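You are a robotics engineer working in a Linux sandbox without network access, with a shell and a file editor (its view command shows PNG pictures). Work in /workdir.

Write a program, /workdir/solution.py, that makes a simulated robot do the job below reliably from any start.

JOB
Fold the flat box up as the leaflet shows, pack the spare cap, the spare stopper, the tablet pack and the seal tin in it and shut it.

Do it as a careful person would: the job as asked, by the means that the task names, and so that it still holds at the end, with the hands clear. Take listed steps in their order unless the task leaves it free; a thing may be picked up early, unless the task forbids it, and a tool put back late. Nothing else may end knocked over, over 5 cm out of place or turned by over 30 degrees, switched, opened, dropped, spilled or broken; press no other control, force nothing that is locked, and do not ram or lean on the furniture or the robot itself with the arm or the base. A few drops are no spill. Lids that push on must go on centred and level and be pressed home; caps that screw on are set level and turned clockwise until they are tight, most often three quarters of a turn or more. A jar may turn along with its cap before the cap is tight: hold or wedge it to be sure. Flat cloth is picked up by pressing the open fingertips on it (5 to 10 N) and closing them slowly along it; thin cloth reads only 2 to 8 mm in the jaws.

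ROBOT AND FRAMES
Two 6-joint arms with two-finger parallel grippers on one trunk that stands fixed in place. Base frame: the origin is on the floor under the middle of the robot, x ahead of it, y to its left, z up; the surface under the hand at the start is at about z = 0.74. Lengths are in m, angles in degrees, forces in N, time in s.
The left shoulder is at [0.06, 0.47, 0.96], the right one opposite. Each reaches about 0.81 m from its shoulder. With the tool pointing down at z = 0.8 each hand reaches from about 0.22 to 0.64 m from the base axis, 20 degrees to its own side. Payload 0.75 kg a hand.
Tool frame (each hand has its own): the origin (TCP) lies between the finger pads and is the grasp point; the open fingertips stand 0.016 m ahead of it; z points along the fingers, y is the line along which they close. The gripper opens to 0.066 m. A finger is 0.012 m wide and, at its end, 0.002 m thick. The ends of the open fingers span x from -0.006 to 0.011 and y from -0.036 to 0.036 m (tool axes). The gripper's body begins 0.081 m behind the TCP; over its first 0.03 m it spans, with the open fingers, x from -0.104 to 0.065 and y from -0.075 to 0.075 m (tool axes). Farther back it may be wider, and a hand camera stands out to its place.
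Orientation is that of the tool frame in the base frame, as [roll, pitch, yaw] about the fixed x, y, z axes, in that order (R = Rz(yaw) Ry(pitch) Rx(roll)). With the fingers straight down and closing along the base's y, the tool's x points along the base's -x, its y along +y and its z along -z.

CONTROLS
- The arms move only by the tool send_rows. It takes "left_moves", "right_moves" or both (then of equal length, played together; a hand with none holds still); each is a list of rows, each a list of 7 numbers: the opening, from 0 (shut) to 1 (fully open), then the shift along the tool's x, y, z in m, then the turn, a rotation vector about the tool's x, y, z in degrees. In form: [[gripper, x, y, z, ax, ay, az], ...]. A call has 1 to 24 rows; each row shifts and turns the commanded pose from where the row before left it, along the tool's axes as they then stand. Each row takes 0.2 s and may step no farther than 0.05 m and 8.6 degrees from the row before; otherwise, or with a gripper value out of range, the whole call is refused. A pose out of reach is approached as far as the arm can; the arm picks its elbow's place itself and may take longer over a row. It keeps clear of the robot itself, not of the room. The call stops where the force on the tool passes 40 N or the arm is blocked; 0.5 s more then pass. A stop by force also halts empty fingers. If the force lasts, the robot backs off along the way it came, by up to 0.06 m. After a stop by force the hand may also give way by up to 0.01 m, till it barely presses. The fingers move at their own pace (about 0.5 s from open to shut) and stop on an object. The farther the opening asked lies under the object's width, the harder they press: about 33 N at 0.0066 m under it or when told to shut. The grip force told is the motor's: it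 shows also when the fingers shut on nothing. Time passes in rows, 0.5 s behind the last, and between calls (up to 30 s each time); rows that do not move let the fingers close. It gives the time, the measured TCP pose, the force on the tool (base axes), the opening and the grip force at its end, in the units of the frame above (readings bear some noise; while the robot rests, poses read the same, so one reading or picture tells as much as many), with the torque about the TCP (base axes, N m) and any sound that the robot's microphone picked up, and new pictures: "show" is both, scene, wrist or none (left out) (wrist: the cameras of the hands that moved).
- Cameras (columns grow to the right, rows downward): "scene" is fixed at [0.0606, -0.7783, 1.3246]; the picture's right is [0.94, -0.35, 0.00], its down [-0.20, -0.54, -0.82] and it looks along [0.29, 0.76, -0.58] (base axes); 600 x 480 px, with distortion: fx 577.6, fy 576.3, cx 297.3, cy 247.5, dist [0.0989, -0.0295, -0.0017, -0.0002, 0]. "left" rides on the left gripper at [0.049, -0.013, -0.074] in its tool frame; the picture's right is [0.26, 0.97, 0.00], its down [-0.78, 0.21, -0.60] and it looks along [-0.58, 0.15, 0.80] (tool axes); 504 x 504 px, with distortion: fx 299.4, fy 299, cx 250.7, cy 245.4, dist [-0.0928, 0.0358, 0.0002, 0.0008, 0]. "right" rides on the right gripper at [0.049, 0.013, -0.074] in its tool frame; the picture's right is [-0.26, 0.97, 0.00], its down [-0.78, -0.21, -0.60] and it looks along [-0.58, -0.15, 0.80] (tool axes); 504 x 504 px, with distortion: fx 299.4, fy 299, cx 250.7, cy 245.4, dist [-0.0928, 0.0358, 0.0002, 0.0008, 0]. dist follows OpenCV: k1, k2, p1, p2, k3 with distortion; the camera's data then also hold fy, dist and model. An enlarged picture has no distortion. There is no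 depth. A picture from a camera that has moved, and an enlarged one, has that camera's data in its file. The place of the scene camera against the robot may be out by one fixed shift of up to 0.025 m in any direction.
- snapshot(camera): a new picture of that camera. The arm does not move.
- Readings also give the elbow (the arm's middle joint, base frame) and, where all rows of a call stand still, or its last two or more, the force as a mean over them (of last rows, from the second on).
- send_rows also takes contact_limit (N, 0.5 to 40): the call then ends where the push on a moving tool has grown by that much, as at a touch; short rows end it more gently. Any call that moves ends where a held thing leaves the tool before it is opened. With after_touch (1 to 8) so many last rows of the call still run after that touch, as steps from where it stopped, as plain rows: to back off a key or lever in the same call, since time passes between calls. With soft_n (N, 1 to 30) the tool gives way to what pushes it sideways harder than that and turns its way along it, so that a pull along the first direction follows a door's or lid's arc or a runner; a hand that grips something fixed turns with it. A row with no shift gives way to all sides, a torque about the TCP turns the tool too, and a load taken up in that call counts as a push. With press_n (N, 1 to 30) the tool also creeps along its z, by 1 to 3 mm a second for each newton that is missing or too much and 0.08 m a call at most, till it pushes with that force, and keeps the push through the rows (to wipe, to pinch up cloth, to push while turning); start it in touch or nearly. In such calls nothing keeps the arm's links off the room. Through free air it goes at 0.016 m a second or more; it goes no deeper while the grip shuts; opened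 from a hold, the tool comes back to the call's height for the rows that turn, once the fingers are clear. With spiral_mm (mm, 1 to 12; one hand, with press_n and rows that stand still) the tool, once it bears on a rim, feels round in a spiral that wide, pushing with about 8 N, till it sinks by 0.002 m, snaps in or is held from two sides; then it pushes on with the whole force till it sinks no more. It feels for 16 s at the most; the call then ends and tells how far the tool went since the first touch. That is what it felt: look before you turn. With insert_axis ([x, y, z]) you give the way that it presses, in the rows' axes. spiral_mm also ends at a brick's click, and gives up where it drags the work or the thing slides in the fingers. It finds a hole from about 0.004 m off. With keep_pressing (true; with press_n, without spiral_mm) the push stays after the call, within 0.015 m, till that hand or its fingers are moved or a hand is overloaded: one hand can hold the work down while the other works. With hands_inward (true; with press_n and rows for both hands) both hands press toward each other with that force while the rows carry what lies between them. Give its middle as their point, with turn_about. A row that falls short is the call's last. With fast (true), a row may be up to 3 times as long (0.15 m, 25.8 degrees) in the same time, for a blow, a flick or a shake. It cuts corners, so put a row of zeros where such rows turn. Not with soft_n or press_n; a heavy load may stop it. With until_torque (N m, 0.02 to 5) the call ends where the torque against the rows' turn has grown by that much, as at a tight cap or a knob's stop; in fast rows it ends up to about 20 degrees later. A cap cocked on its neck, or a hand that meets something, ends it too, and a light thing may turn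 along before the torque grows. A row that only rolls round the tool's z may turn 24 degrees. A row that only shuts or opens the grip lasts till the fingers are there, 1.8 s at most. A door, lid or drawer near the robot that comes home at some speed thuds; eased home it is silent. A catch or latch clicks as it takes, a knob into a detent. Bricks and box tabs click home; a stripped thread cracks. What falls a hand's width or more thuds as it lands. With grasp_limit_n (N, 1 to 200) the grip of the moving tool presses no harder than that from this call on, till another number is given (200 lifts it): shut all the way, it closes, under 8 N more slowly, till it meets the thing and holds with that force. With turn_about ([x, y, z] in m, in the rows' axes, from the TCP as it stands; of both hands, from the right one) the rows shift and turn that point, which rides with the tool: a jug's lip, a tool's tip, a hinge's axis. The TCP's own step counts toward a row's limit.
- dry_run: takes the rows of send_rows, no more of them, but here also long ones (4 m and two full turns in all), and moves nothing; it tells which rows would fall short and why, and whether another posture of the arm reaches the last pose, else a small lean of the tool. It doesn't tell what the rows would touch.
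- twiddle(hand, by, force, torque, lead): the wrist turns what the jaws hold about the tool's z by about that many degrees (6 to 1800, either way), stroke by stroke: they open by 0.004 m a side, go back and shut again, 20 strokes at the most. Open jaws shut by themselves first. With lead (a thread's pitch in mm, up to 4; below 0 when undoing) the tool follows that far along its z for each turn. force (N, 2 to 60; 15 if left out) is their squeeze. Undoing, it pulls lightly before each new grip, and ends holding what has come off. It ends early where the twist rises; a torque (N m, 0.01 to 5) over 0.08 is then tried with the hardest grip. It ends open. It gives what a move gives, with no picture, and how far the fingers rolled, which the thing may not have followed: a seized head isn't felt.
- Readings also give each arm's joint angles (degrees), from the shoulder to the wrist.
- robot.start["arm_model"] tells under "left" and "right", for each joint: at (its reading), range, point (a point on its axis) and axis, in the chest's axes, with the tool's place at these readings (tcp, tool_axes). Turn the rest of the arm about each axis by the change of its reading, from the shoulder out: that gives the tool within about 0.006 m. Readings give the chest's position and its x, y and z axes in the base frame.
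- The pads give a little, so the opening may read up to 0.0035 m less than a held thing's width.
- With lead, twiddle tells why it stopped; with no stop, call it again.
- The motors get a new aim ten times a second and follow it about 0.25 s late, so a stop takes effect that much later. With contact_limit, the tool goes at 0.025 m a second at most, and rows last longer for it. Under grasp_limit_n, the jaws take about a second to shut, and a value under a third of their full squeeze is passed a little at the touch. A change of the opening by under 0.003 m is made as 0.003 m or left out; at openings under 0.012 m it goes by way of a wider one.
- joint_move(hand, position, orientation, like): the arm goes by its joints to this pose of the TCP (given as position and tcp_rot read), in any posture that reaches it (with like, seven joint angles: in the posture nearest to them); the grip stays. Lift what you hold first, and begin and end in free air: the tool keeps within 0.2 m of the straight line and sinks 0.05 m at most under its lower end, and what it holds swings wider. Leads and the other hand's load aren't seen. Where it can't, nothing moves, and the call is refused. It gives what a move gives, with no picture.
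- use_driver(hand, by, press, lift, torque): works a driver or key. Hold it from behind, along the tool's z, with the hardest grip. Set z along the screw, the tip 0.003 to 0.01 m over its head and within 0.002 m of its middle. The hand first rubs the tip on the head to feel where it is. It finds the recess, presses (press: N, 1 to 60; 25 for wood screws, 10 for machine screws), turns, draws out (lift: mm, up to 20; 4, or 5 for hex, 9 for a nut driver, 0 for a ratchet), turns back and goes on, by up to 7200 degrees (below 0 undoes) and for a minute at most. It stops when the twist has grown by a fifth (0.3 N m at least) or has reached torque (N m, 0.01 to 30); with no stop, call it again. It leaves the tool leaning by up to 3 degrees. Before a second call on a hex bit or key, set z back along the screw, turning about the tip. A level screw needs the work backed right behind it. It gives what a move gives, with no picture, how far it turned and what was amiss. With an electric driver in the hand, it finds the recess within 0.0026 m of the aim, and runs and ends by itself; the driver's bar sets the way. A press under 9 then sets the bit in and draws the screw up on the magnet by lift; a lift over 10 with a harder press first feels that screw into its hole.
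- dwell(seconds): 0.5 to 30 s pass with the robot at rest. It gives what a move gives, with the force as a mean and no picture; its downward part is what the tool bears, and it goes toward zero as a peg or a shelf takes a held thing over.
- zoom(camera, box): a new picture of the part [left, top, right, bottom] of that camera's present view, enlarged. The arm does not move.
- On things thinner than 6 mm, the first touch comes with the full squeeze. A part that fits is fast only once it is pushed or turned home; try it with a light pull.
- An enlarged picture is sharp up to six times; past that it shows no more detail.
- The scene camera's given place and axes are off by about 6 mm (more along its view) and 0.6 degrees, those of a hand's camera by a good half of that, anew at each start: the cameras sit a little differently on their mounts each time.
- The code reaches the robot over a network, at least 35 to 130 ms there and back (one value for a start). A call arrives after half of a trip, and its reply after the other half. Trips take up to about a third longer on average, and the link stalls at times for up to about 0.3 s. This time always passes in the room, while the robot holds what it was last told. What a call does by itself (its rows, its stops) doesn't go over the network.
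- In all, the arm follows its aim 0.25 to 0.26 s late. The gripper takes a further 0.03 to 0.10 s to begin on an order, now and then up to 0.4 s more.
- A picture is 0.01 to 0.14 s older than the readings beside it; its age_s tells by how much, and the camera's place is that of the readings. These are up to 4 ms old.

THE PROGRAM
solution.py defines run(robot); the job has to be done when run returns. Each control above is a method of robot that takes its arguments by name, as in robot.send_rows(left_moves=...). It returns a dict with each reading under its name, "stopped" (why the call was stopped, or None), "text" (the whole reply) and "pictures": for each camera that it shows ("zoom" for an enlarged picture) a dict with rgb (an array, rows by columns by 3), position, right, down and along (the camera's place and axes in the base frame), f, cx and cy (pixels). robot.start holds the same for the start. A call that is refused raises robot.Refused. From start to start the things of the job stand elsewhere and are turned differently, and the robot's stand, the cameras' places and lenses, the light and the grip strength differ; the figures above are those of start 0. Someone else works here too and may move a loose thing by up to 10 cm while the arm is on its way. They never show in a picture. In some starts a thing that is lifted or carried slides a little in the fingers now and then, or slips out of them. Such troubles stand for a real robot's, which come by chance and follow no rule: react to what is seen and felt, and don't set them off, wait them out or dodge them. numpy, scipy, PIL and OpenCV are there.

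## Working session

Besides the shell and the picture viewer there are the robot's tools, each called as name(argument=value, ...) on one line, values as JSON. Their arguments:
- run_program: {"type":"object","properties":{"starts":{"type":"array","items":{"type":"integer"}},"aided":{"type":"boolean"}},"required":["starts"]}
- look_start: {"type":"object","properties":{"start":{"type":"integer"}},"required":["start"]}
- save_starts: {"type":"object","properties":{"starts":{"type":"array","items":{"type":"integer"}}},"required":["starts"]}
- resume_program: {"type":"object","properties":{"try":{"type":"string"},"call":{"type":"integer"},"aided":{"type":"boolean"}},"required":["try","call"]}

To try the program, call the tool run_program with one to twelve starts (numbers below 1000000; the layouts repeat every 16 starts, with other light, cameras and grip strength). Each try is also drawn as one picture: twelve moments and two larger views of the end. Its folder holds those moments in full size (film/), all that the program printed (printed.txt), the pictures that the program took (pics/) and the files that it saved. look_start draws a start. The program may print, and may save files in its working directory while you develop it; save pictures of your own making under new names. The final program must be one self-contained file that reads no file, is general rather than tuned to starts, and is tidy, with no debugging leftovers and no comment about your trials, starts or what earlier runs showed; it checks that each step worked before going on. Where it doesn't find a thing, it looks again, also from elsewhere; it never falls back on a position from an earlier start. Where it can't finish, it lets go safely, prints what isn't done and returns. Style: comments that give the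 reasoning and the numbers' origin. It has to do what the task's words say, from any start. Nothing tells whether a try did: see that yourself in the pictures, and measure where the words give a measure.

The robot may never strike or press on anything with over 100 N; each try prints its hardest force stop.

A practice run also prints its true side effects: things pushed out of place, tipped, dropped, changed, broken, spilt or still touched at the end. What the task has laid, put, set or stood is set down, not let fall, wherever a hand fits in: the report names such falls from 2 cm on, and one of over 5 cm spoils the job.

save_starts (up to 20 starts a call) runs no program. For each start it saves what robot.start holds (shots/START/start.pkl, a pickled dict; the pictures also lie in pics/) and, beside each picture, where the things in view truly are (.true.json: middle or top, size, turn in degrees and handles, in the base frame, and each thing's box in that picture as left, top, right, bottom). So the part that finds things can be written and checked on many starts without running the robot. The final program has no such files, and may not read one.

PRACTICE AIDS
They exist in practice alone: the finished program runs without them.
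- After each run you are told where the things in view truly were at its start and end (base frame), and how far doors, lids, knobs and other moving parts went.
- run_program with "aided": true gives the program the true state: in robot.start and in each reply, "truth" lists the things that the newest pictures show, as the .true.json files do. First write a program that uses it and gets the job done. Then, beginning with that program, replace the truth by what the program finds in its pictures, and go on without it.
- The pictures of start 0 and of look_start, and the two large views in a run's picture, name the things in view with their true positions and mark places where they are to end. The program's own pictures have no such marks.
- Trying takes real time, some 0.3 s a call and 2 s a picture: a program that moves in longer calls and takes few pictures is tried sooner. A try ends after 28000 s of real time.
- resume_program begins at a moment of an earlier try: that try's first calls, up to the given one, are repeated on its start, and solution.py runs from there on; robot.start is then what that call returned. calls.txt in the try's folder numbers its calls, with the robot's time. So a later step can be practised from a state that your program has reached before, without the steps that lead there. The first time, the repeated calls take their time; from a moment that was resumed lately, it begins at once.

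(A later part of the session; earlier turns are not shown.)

```bash
cd /workdir && cat src/a_core.py src/b_box.py
```

```text
from itertools import product

import cv2
import numpy as np
from scipy.ndimage import gaussian_filter1d, map_coordinates, minimum_filter1d
from scipy.optimize import least_squares
from scipy.spatial.transform import Rotation

# --------------------------------------------------------------------------------------------------
# Small geometry.  Lengths are in mm throughout, except in the robot's own calls.
# --------------------------------------------------------------------------------------------------
HANDS = ("left", "right")
TABLE = 740.0
UP = np.array([0.0, 0.0, 1.0])
LEVEL = np.array([1.0, 1.0, 0.0])
DOWN = np.diag([-1.0, 1.0, -1.0])
rad, deg, norm = np.radians, np.degrees, np.linalg.norm


def vec(*a):
    return np.array(a, float)


def unit(v):
    return v / (norm(v, axis=-1, keepdims=True) + 1e-12)


def bearing(degrees):
    return vec(np.cos(rad(degrees)), np.sin(rad(degrees)), 0)


def rot_y(a):
    c, s = np.cos(a), np.sin(a)
    return np.array([[c, 0, s], [0, 1, 0], [-s, 0, c]])


def rot_z(a):
    c, s = np.cos(a), np.sin(a)
    return np.array([[c, -s, 0], [s, c, 0], [0, 0, 1]])


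def expm(w):
    return cv2.Rodrigues(np.array(w, float))[0]


def logm(R):
    return Rotation.from_matrix(R).as_rotvec()


def tool(z, y):
    """Tool axes with the fingers along z that close as nearly along y as they can."""
    z = unit(z)
    y = unit(y - z * (z @ y))
    return np.column_stack([np.cross(y, z), y, z])


def flipped(R):
    """The same grip with the hand rolled half a turn."""
    return R * vec(-1, -1, 1)


def other(hand):
    return HANDS[hand == "left"]


class Trouble(Exception):
    """A step could not be done."""


# --------------------------------------------------------------------------------------------------
# The arms
# --------------------------------------------------------------------------------------------------
# Links as robot.start["arm_model"] gives them with all joints at zero.
TURNS = (rot_z, rot_y, rot_y, rot_z, rot_y, rot_z)
LINKS = np.array([[0, 0, 0], [59.55, 0, 300], [0, 0, 200], [0, 0, 100], [0, 0, 104.7], [0, 0, 95]])
UPPER, CRANK = np.hypot(59.55, 300), np.arctan2(59.55, 300)
FORE, HAND = 300.0, 199.7
# The joints' ranges less a margin for the lag; the elbow is straight at 11 degrees.
Q_LOW, Q_HIGH = rad([-170, -100, 22, -171, -101, -171]), rad([170, 66, 172, 171, 122, 171])
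# The joints act as springs (N m / rad) with dry friction, which shows as a play between command and reading.
GAIN = vec(70, 265, 250, 55, 70, 15)
PLAY = rad([0.05, 0.78, 0.35, 0.1, 0.15, 0.15])
SAG = rad(0.12)                 # per N m of own weight at the shoulder and the elbow
TIP = 16.0                      # fingertips ahead of the TCP
MIDDLE = vec(2.8, 0, 0)         # the fingertips' middle lies this far beside the tool's z; all poses count from it
SPAN = 66.0                     # widest opening
# Balls (x, y, z, radius; tool axes) round one finger, counted from its pad, and round the rail, cameras and wrist.
FINGER = np.array([(3, 1, 11, 6), (2, 4, 0, 10), (-8, 8, -16, 12), (8, 8, -16, 12), (-13, 13, -36, 16),
                   (13, 13, -36, 16), (0, 17, -62, 22)], float)
BODY = np.array([(0, y, -90, 22) for y in (-60, -30, 0, 30, 60)] + [(44, 0, -90, 27), (-92, 0, -120, 27), (-60, 0, -130, 26)]
                + [(0, 0, z, 36) for z in (-125, -165, -205)], float)


def chain(q):
    """Pose of the TCP from the shoulder, and the joints' places and axes."""
    R, p, places, axes = np.eye(3), np.zeros(3), [], []
    for turn, link, a in zip(TURNS, LINKS, q):
        places.append(p)
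        axes.append(R[:, 2 if turn is rot_z else 1])
        R = R @ turn(a)
        p = p + R @ link
    return p, R, np.array(places), np.array(axes)


def unchain(p, R, near):
    """Joint angles for a TCP pose from the shoulder, with the wrist's posture nearest to `near`."""
    w = p - HAND * R[:, 2]
    bend = np.arccos(np.clip((w @ w - UPPER ** 2 - FORE ** 2) / (2 * UPPER * FORE), -1, 1))
    waist = np.arctan2(w[1], w[0])
    lift = np.arctan2(np.hypot(w[0], w[1]), w[2]) - np.arctan2(FORE * np.sin(bend), UPPER + FORE * np.cos(bend))
    W = (rot_z(waist) @ rot_y(lift + bend)).T @ R
    both = [vec(waist, lift - CRANK, bend + CRANK, np.arctan2(s * W[1, 2], s * W[0, 2]),
                s * np.arccos(np.clip(W[2, 2], -1, 1)), np.arctan2(s * W[2, 1], -s * W[2, 0])) for s in (1, -1)]
    return min(both, key=lambda q: np.abs(q - near)[3:5].sum())


def within(q, margin=0):
    return bool((q > Q_LOW + rad(margin)).all() and (q < Q_HIGH - rad(margin)).all())


def sag(q):
    """How far the arm's own weight (about 0.8, 0.7 and 0.9 kg a link) pulls the joints down."""
    p, R, places, _ = chain(q)
    reach = np.hypot(*np.array([0.68 * places[2], places[3], p - 125 * R[:, 2], places[2]])[:, :2].T) / 1000
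    mass = vec(0.8, 0.7, 0.9)
    return SAG * 9.81 * vec(0, mass @ reach[:3], mass[1:] @ (reach[1:3] - reach[3]), 0, 0, 0)


class Pose:
    """Where a hand is to be: the point `at` of the tool at p, its axes R, the opening g and a push in N.

    `lead` adds the joints' play to the command; in contact that would turn into force, so there it is off.
    """

    def __init__(self, p, R, g, at=(0, 0, TIP), push=(0, 0, 0), lead=True):
        self.p, self.R, self.g, self.lead = np.array(p, float), R, float(g), lead
        self.at, self.push = np.array(at, float), np.array(push, float)

    @property
    def tcp(self):
        return self.p - self.R @ self.at

    def but(self, shift=(0, 0, 0), **changes):
        new = Pose(**{**vars(self), **changes})
        new.p = new.p + shift
        return new

    def slack(self, shift=(0, 0, 0), **changes):
        return self.but(shift, push=(0, 0, 0), lead=True, **changes)

    def toward(self, other, t):
        return Pose(self.p + t * (other.p - self.p), self.R @ expm(t * logm(self.R.T @ other.R)),
                    self.g + t * (other.g - self.g), other.at, self.push + t * (other.push - self.push), other.lead)


class Arm:
    """One arm: what its motors read, what it was told, and where its hand truly is."""

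    def __init__(self, name, start):
        self.name = name
        self.side = 1 if name == "left" else -1
        self.shoulder = vec(60, 470 * self.side, 0) + 1000 * np.array(start["chest position"])
        # Errors that the pictures reveal: 6 joint zeros, the base's shift and tilt, the camera's shift and turn.
        self.errors = np.zeros(17)
        self.read(start)
        p, R = self.true()
        shot = start["pictures"][name]
        self.mount = (R.T @ (1000 * np.array(shot["position"]) - p),
                      R.T @ np.column_stack([shot[k] for k in ("right", "down", "along")]))
        self.goal = Pose(p, R, SPAN)
        self.settle()
        # The first command points straight down.
        self.told = (self.told[0], DOWN.copy())

    def settle(self):
        """Takes the command to be where the arm now rests."""
        self.told = chain(self.q - sag(self.q))[:2]
        self.aim, self.heading, self.bias = self.q.copy(), np.zeros(6), np.zeros(6)
        self.goal = Pose(*self.true(), self.goal.g, at=(0, 0, 0))

    def read(self, reading):
        rough = rad(np.delete(reading[self.name + "_joint angles"], 2)) * vec(-self.side, 1, 1, -self.side, 1, -self.side)
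        # The pose is read more finely than the joints, so the angles come from it.
        R = Rotation.from_euler("xyz", reading[self.name + "_tcp_rot"], degrees=True).as_matrix()
        q = unchain(1000 * np.array(reading[self.name + "_position"]) - self.shoulder, R, rough)
        self.q = q if np.abs(q - rough).max() < rad(0.6) else rough
        self.width = 1000 * reading[self.name + "_width"]
        self.force = np.array(reading[self.name + "_contact_force"])

    def true(self, q=None, errors=None):
        """The TCP's true pose for these motor angles."""
        e = self.errors if errors is None else errors
        p, R = chain((self.q if q is None else q) + e[:6])[:2]
        B = expm([e[9], e[10], 0])
        return self.shoulder + e[6:9] + B @ (p + R @ MIDDLE), B @ R

    def camera(self, q=None, errors=None):
        """The hand camera's true place and its axes (right, down, along)."""
        e = self.errors if errors is None else errors
        p, R = self.true(q, e)
        return p + R @ (self.mount[0] + e[11:14]), R @ expm(e[14:]) @ self.mount[1]

    def point(self, at=None):
        p, R = self.true()
        return p + R @ (self.goal.at if at is None else np.array(at, float))

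    def balls(self, q, g):
        """Middles and radii of balls that cover the hand and the forearm."""
        p, R = self.true(q)
        finger = FINGER + vec(0, g / 2, 0, 0)
        hand = np.vstack([finger, finger * vec(1, -1, 1, 1), BODY])
        places = chain(q)[2] + self.shoulder
        return np.vstack([p + (hand[:, :3] - MIDDLE) @ R.T, np.linspace(places[2], places[4], 8)]), np.r_[hand[:, 3], [34] * 8]

    def solve(self, pose, near=vec(0, 0, 0, 0, 1, 0)):
        """Motor angles for a true pose; unless told otherwise, with the forearm rolled as little as can be."""
        e = self.errors
        B = expm([e[9], e[10], 0])
        return unchain(B.T @ (pose.tcp - pose.R @ MIDDLE - self.shoulder - e[6:9]), B.T @ pose.R, near + e[:6]) - e[:6]

    def reaches(self, pose, margin=0):
        return within(self.solve(pose), margin)

    def step(self, q, pose):
        """The step that brings the motors to q: the command leads by the play, the sag and the wanted push."""
        self.heading = np.clip(self.heading + (q - self.aim) / rad(0.15), -1, 1)
        self.aim, self.goal = q, pose
        p, R, places, axes = chain(q)
        lever = np.cross(axes, p + R @ pose.at - places) / 1000
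        p0, R0 = self.told
        self.told = p, R = chain(q + self.bias + PLAY * self.heading * pose.lead - sag(q) + lever @ pose.push / GAIN)[:2]
        return p - p0, R0, logm(R0.T @ R)

    def learn(self):
        """In free air, what is left between aim and reading is the command's own offset."""
        if abs(self.aim[4]) > rad(20):
            self.bias += 0.6 * np.clip(self.aim - self.q, -rad(1.5), rad(1.5)) * (np.abs(self.heading) > 0.9)


# --------------------------------------------------------------------------------------------------
# The box.  Its frame: origin on the table under the middle of the base, u along the front wall
# (away from the robot), v toward the front wall, z up.  Points of a panel are named by their
# place in the flat blank.  All sizes are measured in enlarged pictures of the blank.
# --------------------------------------------------------------------------------------------------
CARD = 3.0
NEAR, FAR = -1, 1


def mirrored(*half):
    return list(half) + [(-u, v) for u, v in half[::-1]]


# Each panel: its parent, the direction that leads away from its crease, the crease's distance from the middle.
CREASES = {"front": ("base", (0, 1), 74.2), "top": ("front", (0, 1), 117.2), "inner": ("top", (0, 1), 124.0),
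           "back": ("base", (0, -1), 74.1), "lid": ("back", (0, -1), 117.0), "flap": ("lid", (0, -1), 254.9)}
# Outlines, clockwise from above.
OUTLINES = {"base": mirrored((91.5, 74.2), (91.5, -74.1)),
            "front": mirrored((92.5, 117.2), (92.5, 79), (91, 74.2)),
            "top": mirrored((88.6, 124), (88.6, 117.2)),
            "inner": mirrored((33, 165.4), (34, 168.5), (65.5, 168.5), (66.5, 165.4), (86.3, 165.4), (88.7, 124)),
            "back": mirrored((91.5, -74.1), (91.5, -117)),
            "lid": mirrored((88, -117), (88, -255.5)),
            "flap": mirrored((82.8, -255.5), (70.6, -290.2))}
for _s in (NEAR, FAR):
    for _name, _crease, _outline in (
            ("side", ("base", (_s, 0), 91.5), [(91.5, 71), (134.6, 71), (134.6, -71), (91.5, -71)]),
            ("front ear", (("side", _s), (0, 1), 70.8), [(94, 127.1), (122.6, 127.1), (132.8, 107), (132.8, 70.8), (94, 70.8)]),
            ("back ear", (("side", _s), (0, -1), 70.8),
             [(94, -70.8), (132.8, -70.8), (132.8, -101.3), (122.5, -121.3), (94, -121.3)]),
            ("wing", ("lid", (_s, 0), 86.9), [(86.9, -123), (92.2, -124), (99.5, -127.9), (106.8, -135.4), (113.4, -145.5),
                                              (122.2, -161.2), (122.2, -235.2), (86.9, -249.2)])):
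        CREASES[_name, _s] = _crease
        OUTLINES[_name, _s] = [(_s * u, v) for u, v in _outline[::_s]]
OUTLINES = {panel: np.array(outline, float) for panel, outline in OUTLINES.items()}
PANELS = list(OUTLINES)
HINGES = list(CREASES)
FRONT = ("front", "top", "inner")
TRAY = list(product(("side", "front ear", "back ear"), (NEAR, FAR)))
# With the tabs in their slots the front wall stands so, and holds the sides upright by their ears.
LATCHED = {"front": 89.3, "top": 83, "inner": 96, **dict.fromkeys(TRAY[:4], 89)}


def hangs_on(panel, crease):
    return panel == crease or panel != "base" and hangs_on(CREASES[panel][0], crease)


def faces(outline):
    """The half spaces (normals, distances) whose common part is a panel's convex hull."""
    hull = cv2.convexHull(outline.astype(np.float32), clockwise=True)[:, 0].astype(float)
    sides = unit(np.cross(UP, np.c_[np.roll(hull, -1, 0) - hull, 0 * hull[:, 0]]))
    return np.vstack([sides, UP, -UP]), np.r_[(sides[:, :2] * hull).sum(1), CARD, 0]


def rim(outline, step=4.0):
    """Points along a panel's outline and their outward normals; corners are left out, as pictures round them."""
    points, normals = [], []
    for a, b in zip(outline, np.roll(outline, -1, 0)):
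        length = norm(b - a)
        for t in np.linspace(3, length - 3, int((length - 3) / step)):
            points.append([*(a + (b - a) * t / length), 0])
            normals.append(unit(np.cross(UP, [*(b - a), 0])))
    return np.array(points), np.array(normals)


FACES = {panel: faces(outline) for panel, outline in OUTLINES.items()}
RIMS = {panel: rim(outline) for panel, outline in OUTLINES.items()}
MOVES_WITH = np.array([[hangs_on(panel, crease) for crease in HINGES] for panel in PANELS])


class Box:
    """Where the box lies and how far each crease is bent (degrees)."""

    def __init__(self, centre, yaw, angles=()):
        self.centre, self.yaw = vec(centre[0], centre[1], TABLE), float(yaw)
        self.angles = {**dict.fromkeys(CREASES, 0.0), **dict(angles)}
        self.frames = {"base": (rot_z(rad(self.yaw)), self.centre)}

    @property
    def latched(self):
        return self.angles["front"] > 80 and self.angles["top"] + self.angles["inner"] > 155

    def bent(self, angles):
        return Box(self.centre, self.yaw, {**self.angles, **dict(angles)})

    def changed(self, d):
        """The box after a change of x, y, yaw and the creases' angles."""
        return Box(self.centre[:2] + d[:2], self.yaw + d[2], {**self.angles, **{k: self.angles[k] + a for k, a in zip(HINGES, d[3:])}})

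    def frame(self, panel="base"):
        """(R, t) that takes the flat blank's points of this panel to the robot's base frame."""
        if panel not in self.frames:
            parent, out, distance = CREASES[panel]
            R, t = self.frame(parent)
            hinge = vec(out[0] * distance, out[1] * distance, CARD / 2)
            turn = expm(rad(self.angles[panel]) * vec(out[1], -out[0], 0))
            self.frames[panel] = R @ turn, t + R @ (hinge - turn @ hinge)
        return self.frames[panel]

    def at(self, u, v, z=0.0, panel="base"):
        R, t = self.frame(panel)
        return t + R @ vec(u, v, z)

    def way(self, u, v, z=0.0, panel="base"):
        return self.frame(panel)[0] @ vec(u, v, z)

    def local(self, points, panel="base"):
        R, t = self.frame(panel)
        return (points - t) @ R

    def corners(self, panel):
        R, t = self.frame(panel)
        flat = t + OUTLINES[panel] @ R[:, :2].T
        return np.vstack([flat, flat + CARD * R[:, 2]])

    def distance(self, points):
        """From each point to the nearest panel, taken as a rectangle."""
        gaps = []
        for panel, outline in OUTLINES.items():
            p = self.local(points, panel)
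            gaps.append(norm(p - np.clip(p, np.r_[outline.min(0), 0], np.r_[outline.max(0), CARD]), axis=1))
        return np.min(gaps, axis=0)

    def hit(self, eye, points):
        """Where the rays from the eye through the points first meet the box, as a share of the way to the point."""
        first = np.full(len(points), np.inf)
        for panel, (normals, distances) in FACES.items():
            start = self.local(eye, panel)
            rate = (self.local(points, panel) - start) @ normals.T + 1e-9
            t = (distances - normals @ start) / rate
            enter, leave = np.where(rate < 0, t, 0).max(1), np.where(rate > 0, t, np.inf).min(1)
            first = np.where(enter < leave, np.minimum(first, enter), first)
        return first

    def contours(self, eye):
        """Points of the edges that show from the eye: place, outward direction across the ray, panel, and whether
        card (rather than the table) lies behind."""
        parts = []
        for i, panel in enumerate(PANELS):
            (R, t), (flat, out) = self.frame(panel), RIMS[panel]
            view = self.local(eye, panel) - flat - CARD / 2 * UP
            # The outline runs between a face that shows and one that does not; but a cut face that is not turned to
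            # the light is so dark that the edge seems to lie where the broad face ends.
            shown = np.sign(view[:, 2:]) * UP
            face = np.where(((out * view).sum(1) > 0)[:, None], -shown, shown)
            seeming = np.where((out @ R[2] > 0.5)[:, None], face, 0.8 * shown + 0.2 * face)
            across = unit(np.cross(np.cross(out, UP), view))
            across *= np.sign((across * (out + face)).sum(1))[:, None]
            parts.append((t + (flat + CARD / 2 * (UP + face)) @ R.T, CARD / 2 * (seeming - face) @ R.T, across @ R.T,
                          np.full(len(flat), i)))
        points, shift, across, panels = map(np.concatenate, zip(*parts))
        reach = norm(points - eye, axis=1)
        behind = np.array([(self.hit(eye, points + d * across) - 1) * reach for d in (0.5, 2, 4)])
        bare, backed = np.isinf(behind).all(0), np.isfinite(behind).all(0) & (behind > 8).all(0)
        keep = bare | backed
        return (points + shift)[keep], across[keep], panels[keep], backed[keep]

    def leverage(self, points, across, panels):
        """How far each point moves along `across` for a unit of each change that `changed` takes."""
        columns = [across[:, 0], across[:, 1], rad(np.cross(points - self.centre, across)[:, 2])]
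        for k, crease in enumerate(HINGES):
            parent, (u, v), distance = CREASES[crease]
            arm = points - self.at(u * distance, v * distance, CARD / 2, parent)
            columns.append(rad(np.cross(arm, across) @ self.way(v, -u, 0, parent)) * MOVES_WITH[panels, k])
        return np.column_stack(columns)
```

```bash
cd /workdir && cat src/c_move.py
```

```text
# --------------------------------------------------------------------------------------------------
# Moving
# --------------------------------------------------------------------------------------------------
PLATFORM = (190.0, 835.0)       # x of the front edge, z of the top of the plate that the arms stand on
FINGER_BALLS = 2 * len(FINGER)


class Stopped(Trouble):
    """The robot ended a call early."""


class Mover:
    """Plans and plays paths for one or both hands."""

    def __init__(self, robot):
        self.robot = robot
        self.reading = robot.start
        self.arms = {h: Arm(h, robot.start) for h in HANDS}
        self.box = None
        self.far_limit = lambda y: np.full(np.shape(y), 520.0)

    def take(self, reading):
        self.reading = reading
        for arm in self.arms.values():
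            arm.read(reading)

    def wait(self, seconds):
        self.take(self.robot.dwell(seconds=seconds))

    def room(self, arm, q, g):
        """The gap that the arm leaves to the platform and to the leaflet, which leans back by at least 1 in 2."""
        p, r = arm.balls(q, g)
        platform = np.hypot(np.maximum(p[:, 0] - PLATFORM[0], 0), np.maximum(p[:, 2] - PLATFORM[1], 0))
        leaflet = 0.9 * (self.far_limit(p[:, 1]) + 0.5 * (p[:, 2] - TABLE) - p[:, 0])
        return (np.minimum(platform, leaflet) - r).min()

    def clearance(self, arm, q, g):
        """The gap to everything: the room, the things on the table (up to 30 mm high), the box and the other arm."""
        p, r = arm.balls(q, g)
        second = self.arms[other(arm.name)]
        p2, r2 = second.balls(second.aim, second.goal.g)
        gaps = np.minimum(p[:, 2] - TABLE - 30, (norm(p[:, None] - p2, axis=2) - r2).min(1))
        if self.box:
            gaps = np.minimum(gaps, self.box.distance(p))
        return min((gaps - r).min(), self.room(arm, q, g))

    def straight(self, arm, poses, pace):
        """Joint angles along straight lines through the poses, at `pace` mm a row at the most."""
        path, last, q = [], arm.goal, arm.aim
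        for pose in poses:
            last = Pose(last.tcp + last.R @ pose.at, last.R, last.g, pose.at, last.push)
            n = int(np.ceil(max(norm(pose.p - last.p) / pace, deg(norm(logm(last.R.T @ pose.R))) / min(7, pace),
                                norm(pose.push - last.push) / 4, abs(pose.g - last.g) / max(2 * pace, 8), 1)))
            for i in range(1, n + 1):
                step = last.toward(pose, i / n)
                q = arm.solve(step, q)
                if not within(q) and not within(q, -3):
                    raise Trouble(f"the {arm.name} arm does not reach {step.p.round()}")
                path.append((q, step))
            last = pose
        return path

    def route(self, arm, pose):
        """A way through free air, straight in the joints, with the shoulder raised on the way as far as it takes."""
        end = arm.solve(pose)
        if not within(end):
            raise Trouble(f"the {arm.name} arm does not reach {pose.p.round()}")
        enough = min(20, self.clearance(arm, arm.aim, arm.goal.g) - 2, self.clearance(arm, end, pose.g) - 2)
        ways = []
        for raised in (0, 8, 16, 26, 38):
            lift = rad(raised) * vec(0, -1, 0.5, 0, 0, 0)
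            stops, way = [arm.aim, arm.aim + lift, end + lift, end], []
            for a, b in zip(stops, stops[1:]):
                n = np.ceil(max(norm(chain(a)[0] - chain(b)[0]) / 35, deg(np.abs(b - a)).max() / 7))
                way += list(np.linspace(a, b, int(n) + 1)[1:])
            way = way or [end]
            openings = np.linspace(arm.goal.g, pose.g, len(way) + 1)[1:]
            gap = min(self.clearance(arm, q, g) for q, g in zip(way, openings))
            ways.append((gap, [(q, pose.but(g=g)) for q, g in zip(way, openings)]))
            if gap >= enough:
                break
        gap, way = max(ways, key=lambda w: w[0])
        if gap < min(enough, 0) - 5:
            raise Trouble(f"the {arm.name} arm finds no free way to {pose.p.round()}")
        return way

    def play(self, paths, rest=0, **options):
        """Sends the paths, stretched to one length, in as many calls as they need."""
        n = max(map(len, paths.values()))
        rows = {h: [] for h in paths}
        for i in range(1, n + rest + 1):
            steps = {}
            for h, path in paths.items():
                arm, k = self.arms[h], min(i, n) * len(path) // n
                steps[h] = arm.step(*(path[k - 1] if k else (arm.aim, arm.goal)))
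            parts = int(max(max(norm(d) / 48, deg(norm(w)) / 8.4) for d, _, w in steps.values())) + 1
            for h, (d, R, w) in steps.items():
                for k in range(parts):
                    shift = (R @ expm(w * k / parts)).T @ d / parts / 1000
                    rows[h].append([float(x) for x in (np.clip(self.arms[h].goal.g / SPAN, 0, 1), *shift, *deg(w / parts))])
        total = max(map(len, rows.values()))
        show = options.pop("show", None)
        for i in range(0, total, 24):
            if show and i + 24 >= total:
                options["show"] = show
            self.take(self.robot.send_rows(**{h + "_moves": r[i:i + 24] for h, r in rows.items()}, **options))
            if self.reading["stopped"]:
                for h in paths:
                    self.arms[h].settle()
                raise Stopped(self.reading["stopped"])
        for h in paths:
            # Near a straight wrist the arm may roll its forearm over; the same pose then has other angles.
            arm = self.arms[h]
            arm.aim = unchain(*chain(arm.aim)[:2], arm.q)

    def go(self, pace=30, rest=0, free=False, **targets):
        """Straight lines through one or more poses for each hand named; other keywords go to send_rows."""
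        options = {k: targets.pop(k) for k in list(targets) if k not in HANDS}
        self.play({h: self.straight(self.arms[h], t if isinstance(t, list) else [t], pace) for h, t in targets.items()},
                  rest, **options)
        if free:
            for h in targets:
                self.arms[h].learn()

    def move(self, hand, poses, pace=30, **options):
        self.go(pace, **{hand: poses}, **options)

    def hover(self, hand, pose):
        """Goes through free air.  Where the robot keeps clear of itself it cuts a command short without a word."""
        arm = self.arms[hand]
        for _ in range(3):
            self.play({hand: self.route(arm, pose)})
            if norm(arm.point() - pose.p) < 16:
                return arm.learn()
            self.note(("short", hand, arm.point() - pose.p))
            arm.settle()
        raise Trouble(f"the {hand} hand does not get to {pose.p.round()}")

    def grip(self, hand, g, limit=None):
        """Only the fingers move; a row without a step lasts till they are there.  Returns the opening."""
        arm = self.arms[hand]
        arm.goal = arm.goal.but(g=g)
        options = {"grasp_limit_n": limit} if limit else {}
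        self.take(self.robot.send_rows(**{hand + "_moves": [[g / SPAN, 0, 0, 0, 0, 0, 0]] * 2}, **options))
        return arm.width

    def lift_clear(self, *hands, height=90):
        """Takes the push off and goes straight up."""
        goals = {h: self.arms[h].goal for h in hands}
        self.go(20, **{h: [p.slack(4 * UP), p.slack(max(TABLE + height - p.p[2], 5) * UP)] for h, p in goals.items()})

    def stand_by(self, *hands):
        for h in hands:
            side = self.arms[h].side
            pose = Pose(vec(310, 370 * side, TABLE + 170), rot_z(rad(-30 * side)) @ DOWN, self.arms[h].goal.g)
            if norm(self.arms[h].goal.tcp - pose.tcp) > 5:
                self.hover(h, pose)

    def viewpoint(self, hand, target, offset, heading):
        """The pose that puts the hand's camera at target + offset, with the picture's lower edge toward `heading`.

        The target shows 24 degrees off the tool's z, in the middle of the part that the open fingers leave free.
        """
        R = tool(-offset, np.cross(UP, heading)) @ rot_y(rad(24))
        return Pose(target + offset, R, SPAN, at=self.arms[hand].mount[0])
```

```bash
cd /workdir && cat src/d_see.py
```

```text
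# --------------------------------------------------------------------------------------------------
# Seeing.  Only the hand cameras are used: they can be put where the view is free.
# --------------------------------------------------------------------------------------------------
# The table as a grid of cells, x along the first axis.
CELL, CORNER = 3.0, vec(90, -660)
GRID = np.dstack([*np.meshgrid(CORNER[0] + CELL * np.arange(240), CORNER[1] + CELL * np.arange(440), indexing="ij"),
                  np.full((240, 440), TABLE)])
# A colour cast shifts log(red / blue) alike for all things; the card lies this far above the blue table.
CARD_WARMTH = 0.83


class Picture:
    """A hand camera's picture, with the motor angles at which it was taken."""

    def __init__(self, arm, shot):
        self.arm, self.q = arm, arm.q.copy()
        self.eye, self.axes = arm.camera()
        self.focal, self.middle = vec(shot["f"], shot.get("fy", shot["f"])), vec(shot["cx"], shot["cy"])
        self.dist = shot.get("dist", np.zeros(5))
        rgb = shot["rgb"].astype(np.float32) + 1
        red, green, blue = np.log(cv2.GaussianBlur(rgb, (0, 0), 1.0)).transpose(2, 0, 1)
        self.light = (red + green + blue) / 3
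        lit = self.light > np.log(30)
        counts = gaussian_filter1d(np.histogram((red - blue)[self.light > np.log(55)], np.arange(-0.7, 0.91, 0.01))[0] * 1.0, 2)
        cast = -0.695 + 0.01 * (counts[:65] + counts[83:148]).argmax()
        # Warmth is 0 on the table, 1 on card and about 0.45 on anything grey; both are close to 0.05 in greenness.
        self.warmth, self.greenness = (red - blue - cast) / CARD_WARMTH, green - (red + blue) / 2
        plain = lit & (np.abs(self.greenness - 0.05) < 0.14)
        self.card, self.table = plain & (np.abs(self.warmth - 1.05) < 0.3), plain & (np.abs(self.warmth) < 0.2)
        # Brightness counts from that of the table; white paper may come close to its hue, but is much brighter.
        self.light -= np.median(self.light[self.table | self.card] if (self.table | self.card).any() else self.light)
        self.table &= self.light < 0.4
        # This mix is nought for the table in light and in shade, so its steps lie just on the card's edges.
        self.cover = cv2.GaussianBlur(rgb[..., 0] - np.float32(np.exp(cast)) * rgb[..., 2], (0, 0), 0.6)

    def move(self, twist):
        self.eye, self.axes = self.eye + twist[:3], expm(twist[3:]) @ self.axes

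    def pixels(self, points):
        p = (points - self.eye) @ self.axes
        xy = p[..., :2] / np.maximum(p[..., 2:], 1)
        r2 = np.minimum((xy ** 2).sum(-1, keepdims=True), 2)
        k1, k2, p1, p2 = self.dist[:4]
        xy = xy * (1 + k1 * r2 + k2 * r2 ** 2 + 2 * (xy @ vec(p2, p1))[..., None]) + r2 * vec(p2, p1)
        return xy * self.focal + self.middle

    def sample(self, image, points):
        """The image's values at these points in space; nought outside the picture."""
        pixels = self.pixels(points)
        return map_coordinates(np.float32(image), [pixels[..., 1], pixels[..., 0]], order=1)

    def evidence(self):
        """For each cell of the table: 1 if its ray shows card, -1 if bare table, else 0."""
        return self.sample(1.0 * self.card - self.table, GRID)

    def shadow(self, solids, twist=np.zeros(6)):
        """The cells that these convex solids hide from the camera, were it moved by the twist."""
        mask, turn = np.zeros(GRID.shape[:2], np.uint8), expm(twist[3:])
        for corners in solids:
            rays = (corners - self.eye - twist[:3]) @ turn
            cells = (self.eye[:2] + rays[:, :2] * (self.eye[2] - TABLE) / np.maximum(-rays[:, 2:], 15) - CORNER) / CELL
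            cv2.fillConvexPoly(mask, cv2.convexHull(np.int32(16 * cells[:, ::-1])), 1, shift=4)
        return mask

    def edges(self, box, reach):
        """Looks for the box's edges up to `reach` pixels from where they should be.

        Returns the points, their directions and panels, how far off each edge was found (mm), and how sure that is.
        """
        points, across, panels, backed = box.contours(self.eye)
        pixel = norm(points - self.eye, axis=1) / self.focal[0]
        steps = np.arange(-reach - 4, reach + 4.1, 0.5)
        line = points[:, None] + across[:, None] * (pixel[:, None] * steps)[..., None]
        card, table, cover, light = (self.sample(image, line) for image in (self.card, self.table, self.cover, self.light))
        inner, outer, before, after = np.s_[:, :-16], np.s_[:, 16:], np.s_[:, 7:-9], np.s_[:, 9:-7]
        bare = (cover[before] - cover[after]) / np.maximum(cover[inner], 5) * (card[inner] > 0.5) * (table[outer] > 0.5)
        # Card before card shows only as a step in brightness.
        shaded = np.abs(light[before] - light[after]) * (card[inner] > 0.5) * (card[outer] > 0.5)
        strength = np.where(backed[:, None], shaded / 0.03, bare / 0.08)
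        best = (strength * (1 - 0.3 * np.abs(steps[8:-8]) / reach)).argmax(1)
        inside = (best > 0) & (best < strength.shape[1] - 1)
        a, b, c = (strength[np.arange(len(best)), np.clip(best + k, 0, strength.shape[1] - 1)] for k in (-1, 0, 1))
        offset = steps[best + 8] + 0.2 * ~backed + 0.25 * np.clip((a - c) / np.minimum(a - 2 * b + c, -1e-6), -1, 1)
        found = inside & (b > 1)
        sigma = pixel * np.where(backed, 2, 1)
        return points[found], across[found], panels[found], (offset * pixel)[found], sigma[found]


def search(score, spread, rounds=7, count=150):
    """The best offset in a normal distribution with this covariance, by drawing closer round the best draws."""
    random = np.random.default_rng(0)
    draws, scores = np.zeros((1, len(spread))), [score(np.zeros(len(spread)))]
    middle, cloud = draws[0], spread
    for _ in range(rounds):
        new = random.multivariate_normal(middle, cloud, count, method="eigh")
        draws, scores = np.vstack([draws, new]), scores + [score(d) for d in new]
        elite = draws[np.argsort(scores)[-count // 8:]]
        middle, cloud = elite[len(elite) // 2:].mean(0), 1.5 * np.cov(elite.T) + 0.1 * cloud
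    return draws[np.argmax(scores)]


def refine(pictures, box, spread, wobble, reaches):
    """Fits the box and the cameras to the edges in the pictures.

    `spread` is how far each of the box's numbers may be out, `wobble` the covariance of a camera's shift and turn.
    Returns the box, the edges' information matrix, and for each edge that was found its panel and whether it fits.
    """
    n = len(spread)
    prior = np.diag(np.r_[1 / (np.square(spread) + 1e-6), np.zeros(6 * len(pictures))])
    prior[n:, n:] = np.kron(np.eye(len(pictures)), np.linalg.inv(wobble))
    total = np.zeros(len(prior))
    for reach in reaches:
        rows, offsets, seen = [], [], []
        for i, picture in enumerate(pictures):
            points, across, panels, offset, sigma = picture.edges(box, reach)
            J = np.zeros((len(points), len(prior)))
            J[:, :n] = box.leverage(points, across, panels)
            J[:, n + 6 * i:n + 6 * i + 6] = -np.c_[across, np.cross(points - picture.eye, across)]
            rows.append(J / sigma[:, None])
            offsets.append(offset / sigma)
            seen.append(panels)
        J, offsets = np.vstack(rows), np.concatenate(offsets)
        step, scale = np.zeros(len(prior)), max(reach / 6, 0.5)
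        for _ in range(10):
            left = offsets - J @ step
            weights = 1 / (scale ** 2 + left ** 2)
            information = J.T @ (J * weights[:, None])
            step = np.linalg.solve(information + prior, J.T @ (weights * offsets) - prior @ total)
        total += step
        box = box.changed(step[:n])
        box = box.bent({k: 0.0 for k, angle in box.angles.items() if angle < 0})
        for i, picture in enumerate(pictures):
            picture.move(step[n + 6 * i:n + 6 * i + 6])
    return box, information, np.concatenate(seen), np.abs(left) < 1.2


def solids(box):
    return [box.corners(panel) for panel in PANELS]


# What a calibrated camera's place (mm) and turn may still be out by, from posture to posture.
WOBBLE = np.diag(np.r_[[0.4] * 3, rad([0.1] * 3)] ** 2)
# Sizes of an arm's errors as the task gives them: a few degrees at the wrist, some millimetres at the mounts.
ERROR_SIZES = np.r_[rad([1.5, 0.7, 0.7, 5, 2.5, 4]), [3] * 3, rad([0.6, 0.6]), [4] * 3, rad([0.3] * 3)]


class Calibration:
    """The flat blank is a target of known shape: each picture of it tells where the camera truly was."""

    def __init__(self, arms, pictures):
        self.arms, self.sightings = arms, []
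        self.first = self.blank = self.find_blank(pictures)
        self.sizes = np.r_[ERROR_SIZES, ERROR_SIZES, 40, 40, 8]
        self.state, self.covariance = np.zeros(37), np.eye(37)

    @staticmethod
    def find_blank(pictures):
        """Slides the blank's outline, at all turns, over what the pictures show on the table."""
        evidence, found = np.float32(sum(picture.evidence() for picture in pictures)), []
        for yaw in range(-180, 180, 5):
            template = np.zeros((221, 221), np.float32)
            for corners in solids(Box((0, 0), yaw)):
                cv2.fillConvexPoly(template, cv2.convexHull(np.int32(corners[:, 1::-1] / CELL + 110.5)), 1)
            score = cv2.filter2D(evidence, -1, template, borderType=cv2.BORDER_CONSTANT)
            found.append((score.max(), GRID.reshape(-1, 3)[score.argmax()], yaw))
        score, centre, yaw = max(found, key=lambda f: f[0] * (1 if abs(f[2]) < 90 else 0.9))
        if score < 0.4 * template.sum():
            raise Trouble("the flat box is not to be seen")
        return Box(centre, yaw)

    def unpack(self, state):
        x = state * self.sizes
        return dict(zip(HANDS, (x[:17], x[17:34]))), self.first.changed(x[34:])

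    def misfit(self, state, sightings):
        """For each sighting, the twist from the camera as it was seen (in the blank's frame) to the camera as modelled."""
        errors, blank = self.unpack(state)
        R, t = blank.frame()
        twists = []
        for arm, q, eye, axes, _ in sightings:
            place, turned = arm.camera(q, errors[arm.name])
            twists.append(np.r_[place - t - R @ eye, logm(turned @ (R @ axes).T)])
        return twists

    def sighting(self, picture, weight=None):
        return picture.arm, picture.q, self.blank.local(picture.eye), self.blank.frame()[0].T @ picture.axes, weight

    def doubt(self, picture):
        """The covariance of the picture's camera against the blank, as things stand."""
        sighting = [self.sighting(picture)]
        J = np.array([self.misfit(self.state + 0.01 * d, sighting)[0] for d in np.eye(37)]).T / 0.01
        return J @ self.covariance @ J.T + WOBBLE

    def add(self, picture):
        """Takes in a picture; returns whether the blank was found in it."""
        picture.eye, picture.axes = picture.arm.camera(picture.q)
        doubt, evidence, parts = self.doubt(picture), picture.evidence(), solids(self.blank)
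        if deg(np.sqrt(np.trace(doubt[3:, 3:]))) > 1:
            picture.move(search(lambda twist: (evidence * picture.shadow(parts, twist)).sum(), 2 * doubt))
        _, information, _, fits = refine([picture], self.blank, np.zeros(17), 4 * doubt, (20, 14, 10, 6, 4, 3))
        if fits.sum() < 40 or fits.mean() < 0.8:
            return False
        covariance = np.linalg.inv(information[17:, 17:] / 4 + np.linalg.inv(100 * doubt)) + WOBBLE
        self.sightings.append(self.sighting(picture, np.linalg.cholesky(np.linalg.inv(covariance)).T))
        fit = least_squares(lambda state: np.concatenate(
            [state] + [s[4] @ twist for s, twist in zip(self.sightings, self.misfit(state, self.sightings))]),
            self.state, loss="soft_l1", f_scale=2.5, max_nfev=8)
        self.state, self.covariance = fit.x, np.linalg.inv(fit.jac.T @ fit.jac)
        errors, self.blank = self.unpack(self.state)
        for hand, arm in self.arms.items():
            arm.errors = errors[hand]
        return True


def locate(pictures, guesses, doubts, reach):
    """The box as the pictures show it, or None.

    It is expected within about `reach` of one of the guesses, but the creases in `doubts` may be bent anyhow.
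    """
    evidence = [picture.evidence() for picture in pictures]

    def covered(box):
        parts = solids(box)
        return sum((cells * picture.shadow(parts)).sum() for picture, cells in zip(pictures, evidence))

    def matched(box):
        """Panels that stand before other card do not change the silhouette, so their edges count too."""
        total = covered(box)
        for picture in pictures:
            _, _, panels, offset, sigma = picture.edges(box, 3)
            total += 3 * (MOVES_WITH[panels][:, [HINGES.index(k) for k in doubts]].any(1) / (1 + (offset / sigma / 2) ** 2)).sum()
        return total

    def slid(box, spread):
        return box.changed(search(lambda d: covered(box.changed(d)), np.diag([spread, spread, spread / 3]) ** 2, 5, 60 + 2 * spread))

    box = expected = max((slid(guess, reach) for guess in guesses), key=covered)
    # Sides and ears sag a little while others are worked on, till the front wall locks them.
    loose = np.r_[6, 6, 2, [4 if k in doubts else 2 * (k in TRAY and box.angles[k] > 2 and not box.latched) for k in HINGES]]
    for first in (True, False):
        box = box if first else slid(box, 4)
        if len(doubts) > 1:
            bent = lambda d: box.bent({k: np.clip(expected.angles[k] + a, 0, 110) for k, a in zip(doubts, d)})
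            box = bent(search(lambda d: covered(bent(d)) - 0.3 * np.abs(d).sum(), 900 * np.eye(len(doubts)), 6, 80))
        for k in doubts if len(doubts) == 1 else ():
            box = max((box.bent({k: a}) for a in range(0, 130, 3)),
                      key=lambda b: (covered if first else matched)(b) - 0.2 * abs(b.angles[k] - expected.angles[k]))
        box, _, _, fits = refine(pictures, box, loose, WOBBLE, (8, 5, 3))
    return box if fits.sum() > 60 and fits.mean() > 0.75 else None


def disc(radius):
    return cv2.getStructuringElement(cv2.MORPH_ELLIPSE, (2 * int(radius / CELL) + 1,) * 2)


class Table:
    """Which part of the table is free: whatever stands on it hides its blue from every side."""

    def __init__(self, pictures, blank):
        free = sum(cv2.erode(np.uint8(picture.evidence() < -0.5), disc(4)) for picture in pictures) > 0
        free |= (blank.distance(GRID.reshape(-1, 3)) < 1).reshape(free.shape)
        # Holes up to the size of the loose things are closed: those will be moved.
        self.free = cv2.morphologyEx(np.uint8(free), cv2.MORPH_CLOSE, disc(42))
        x, self.y, start = GRID[:, 0, 0], GRID[0, :, 1], int((400 - CORNER[0]) / CELL)
        self.front = np.percentile(x[start - np.cumprod(self.free[start::-1], 0).sum(0).astype(int) + 1][np.abs(self.y) < 330], 60)
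        self.back = minimum_filter1d(400 + CELL * np.cumprod(self.free[start:], 0).sum(0), 15)
        self.back[self.back < 440] = 700

    def far_limit(self, y):
        return np.interp(y, self.y, self.back)


class Item:
    """One of the four things.  `colour` picks its pixels, which fill a solid from `low` to its top, `inset` smaller."""

    def __init__(self, name, length, width, height, colour, spot, closing, low=0.0, inset=0.0):
        self.name, self.width, self.height, self.colour, self.spot, self.closing = name, width, height, colour, spot, closing
        self.round, self.radius = length == width, length / 2 if length == width else np.hypot(length, width) / 2
        ring = ([(width / 2 - inset) * bearing(a) for a in range(0, 360, 20)] if self.round else
                [vec(a * length / 2, b * width / 2, 0) for a in (-1, 1) for b in (-1, 1)])
        self.solid = np.array([p + z * UP for p in ring for z in (low, height)])
        self.place, self.yaw = None, 0.0

    def find(self, picture):
        """(misfit, foot, yaw) for each blob of this colour that has the thing's size and shape."""
        mask = cv2.morphologyEx(np.uint8(picture.sample(self.colour(picture), GRID) > 0.5), cv2.MORPH_CLOSE, disc(4))
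        found = []
        for outline in cv2.findContours(cv2.morphologyEx(mask, cv2.MORPH_OPEN, disc(4)), cv2.RETR_EXTERNAL, cv2.CHAIN_APPROX_NONE)[0]:
            if not 400 < cv2.contourArea(outline) * CELL ** 2 < 9000:
                continue
            blob = cv2.fillConvexPoly(np.zeros_like(mask), cv2.convexHull(outline), 1)
            share = 1 - self.solid[:, 2].mean() / (picture.eye[2] - TABLE)
            foot = GRID[blob > 0].mean(0) * share + (picture.eye * LEVEL + TABLE * UP) * (1 - share)
            around = np.abs(picture.evidence())[cv2.dilate(blob, disc(21)) > cv2.dilate(blob, disc(12))]
            if (np.abs(picture.pixels(foot) - picture.middle) > 235).any() or around.mean() < 0.5:
                continue
            shadows = {yaw: picture.shadow([foot + self.solid @ rot_z(rad(yaw)).T]) for yaw in range(0, 1 if self.round else 180, 2)}
            misfits = {yaw: 1 - (shadow & blob).sum() / (shadow | blob).sum() for yaw, shadow in shadows.items()}
            yaw = min(misfits, key=misfits.get)
            found.append((misfits[yaw], foot, yaw))
        return [f for f in found if f[0] < 0.3]

    def update(self, pictures, reach=1000):
        """Takes the best sighting within `reach` of where the thing was; returns whether there was one."""
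        found = [f for picture in pictures for f in self.find(picture) if self.place is None or norm(f[1] - self.place) < reach]
        if found:
            _, self.place, self.yaw = min(found, key=lambda f: f[0])
        return bool(found)


def items():
    """In the order of packing, each with its place in the box (u, v) and the line along which the fingers close there.

    The places leave 10 mm between the things, and room at the walls for the fingers, the wings and the flap.
    """
    return [Item("tablet pack", 75, 42, 20, lambda p: (p.greenness > 0.25) & (p.warmth < 0.8), (-38, -29), 90),
            Item("seal tin", 50, 50, 19, lambda p: (p.greenness > 0.22) & (p.warmth > 1.3), (40, -28), 0, low=19, inset=5.5),
            Item("spare cap", 50, 50, 24, lambda p: (p.warmth < -0.3) & (np.abs(p.greenness) < 0.25), (-36, 26), 0),
            Item("spare stopper", 39, 39, 26, lambda p: (p.light < np.where(p.warmth > 0.25, -0.4, -0.6))
                 & (np.abs(p.warmth - 0.25) < 0.5) & (p.greenness < 0.2), (36, 28), 0, low=2, inset=1.5)]
```

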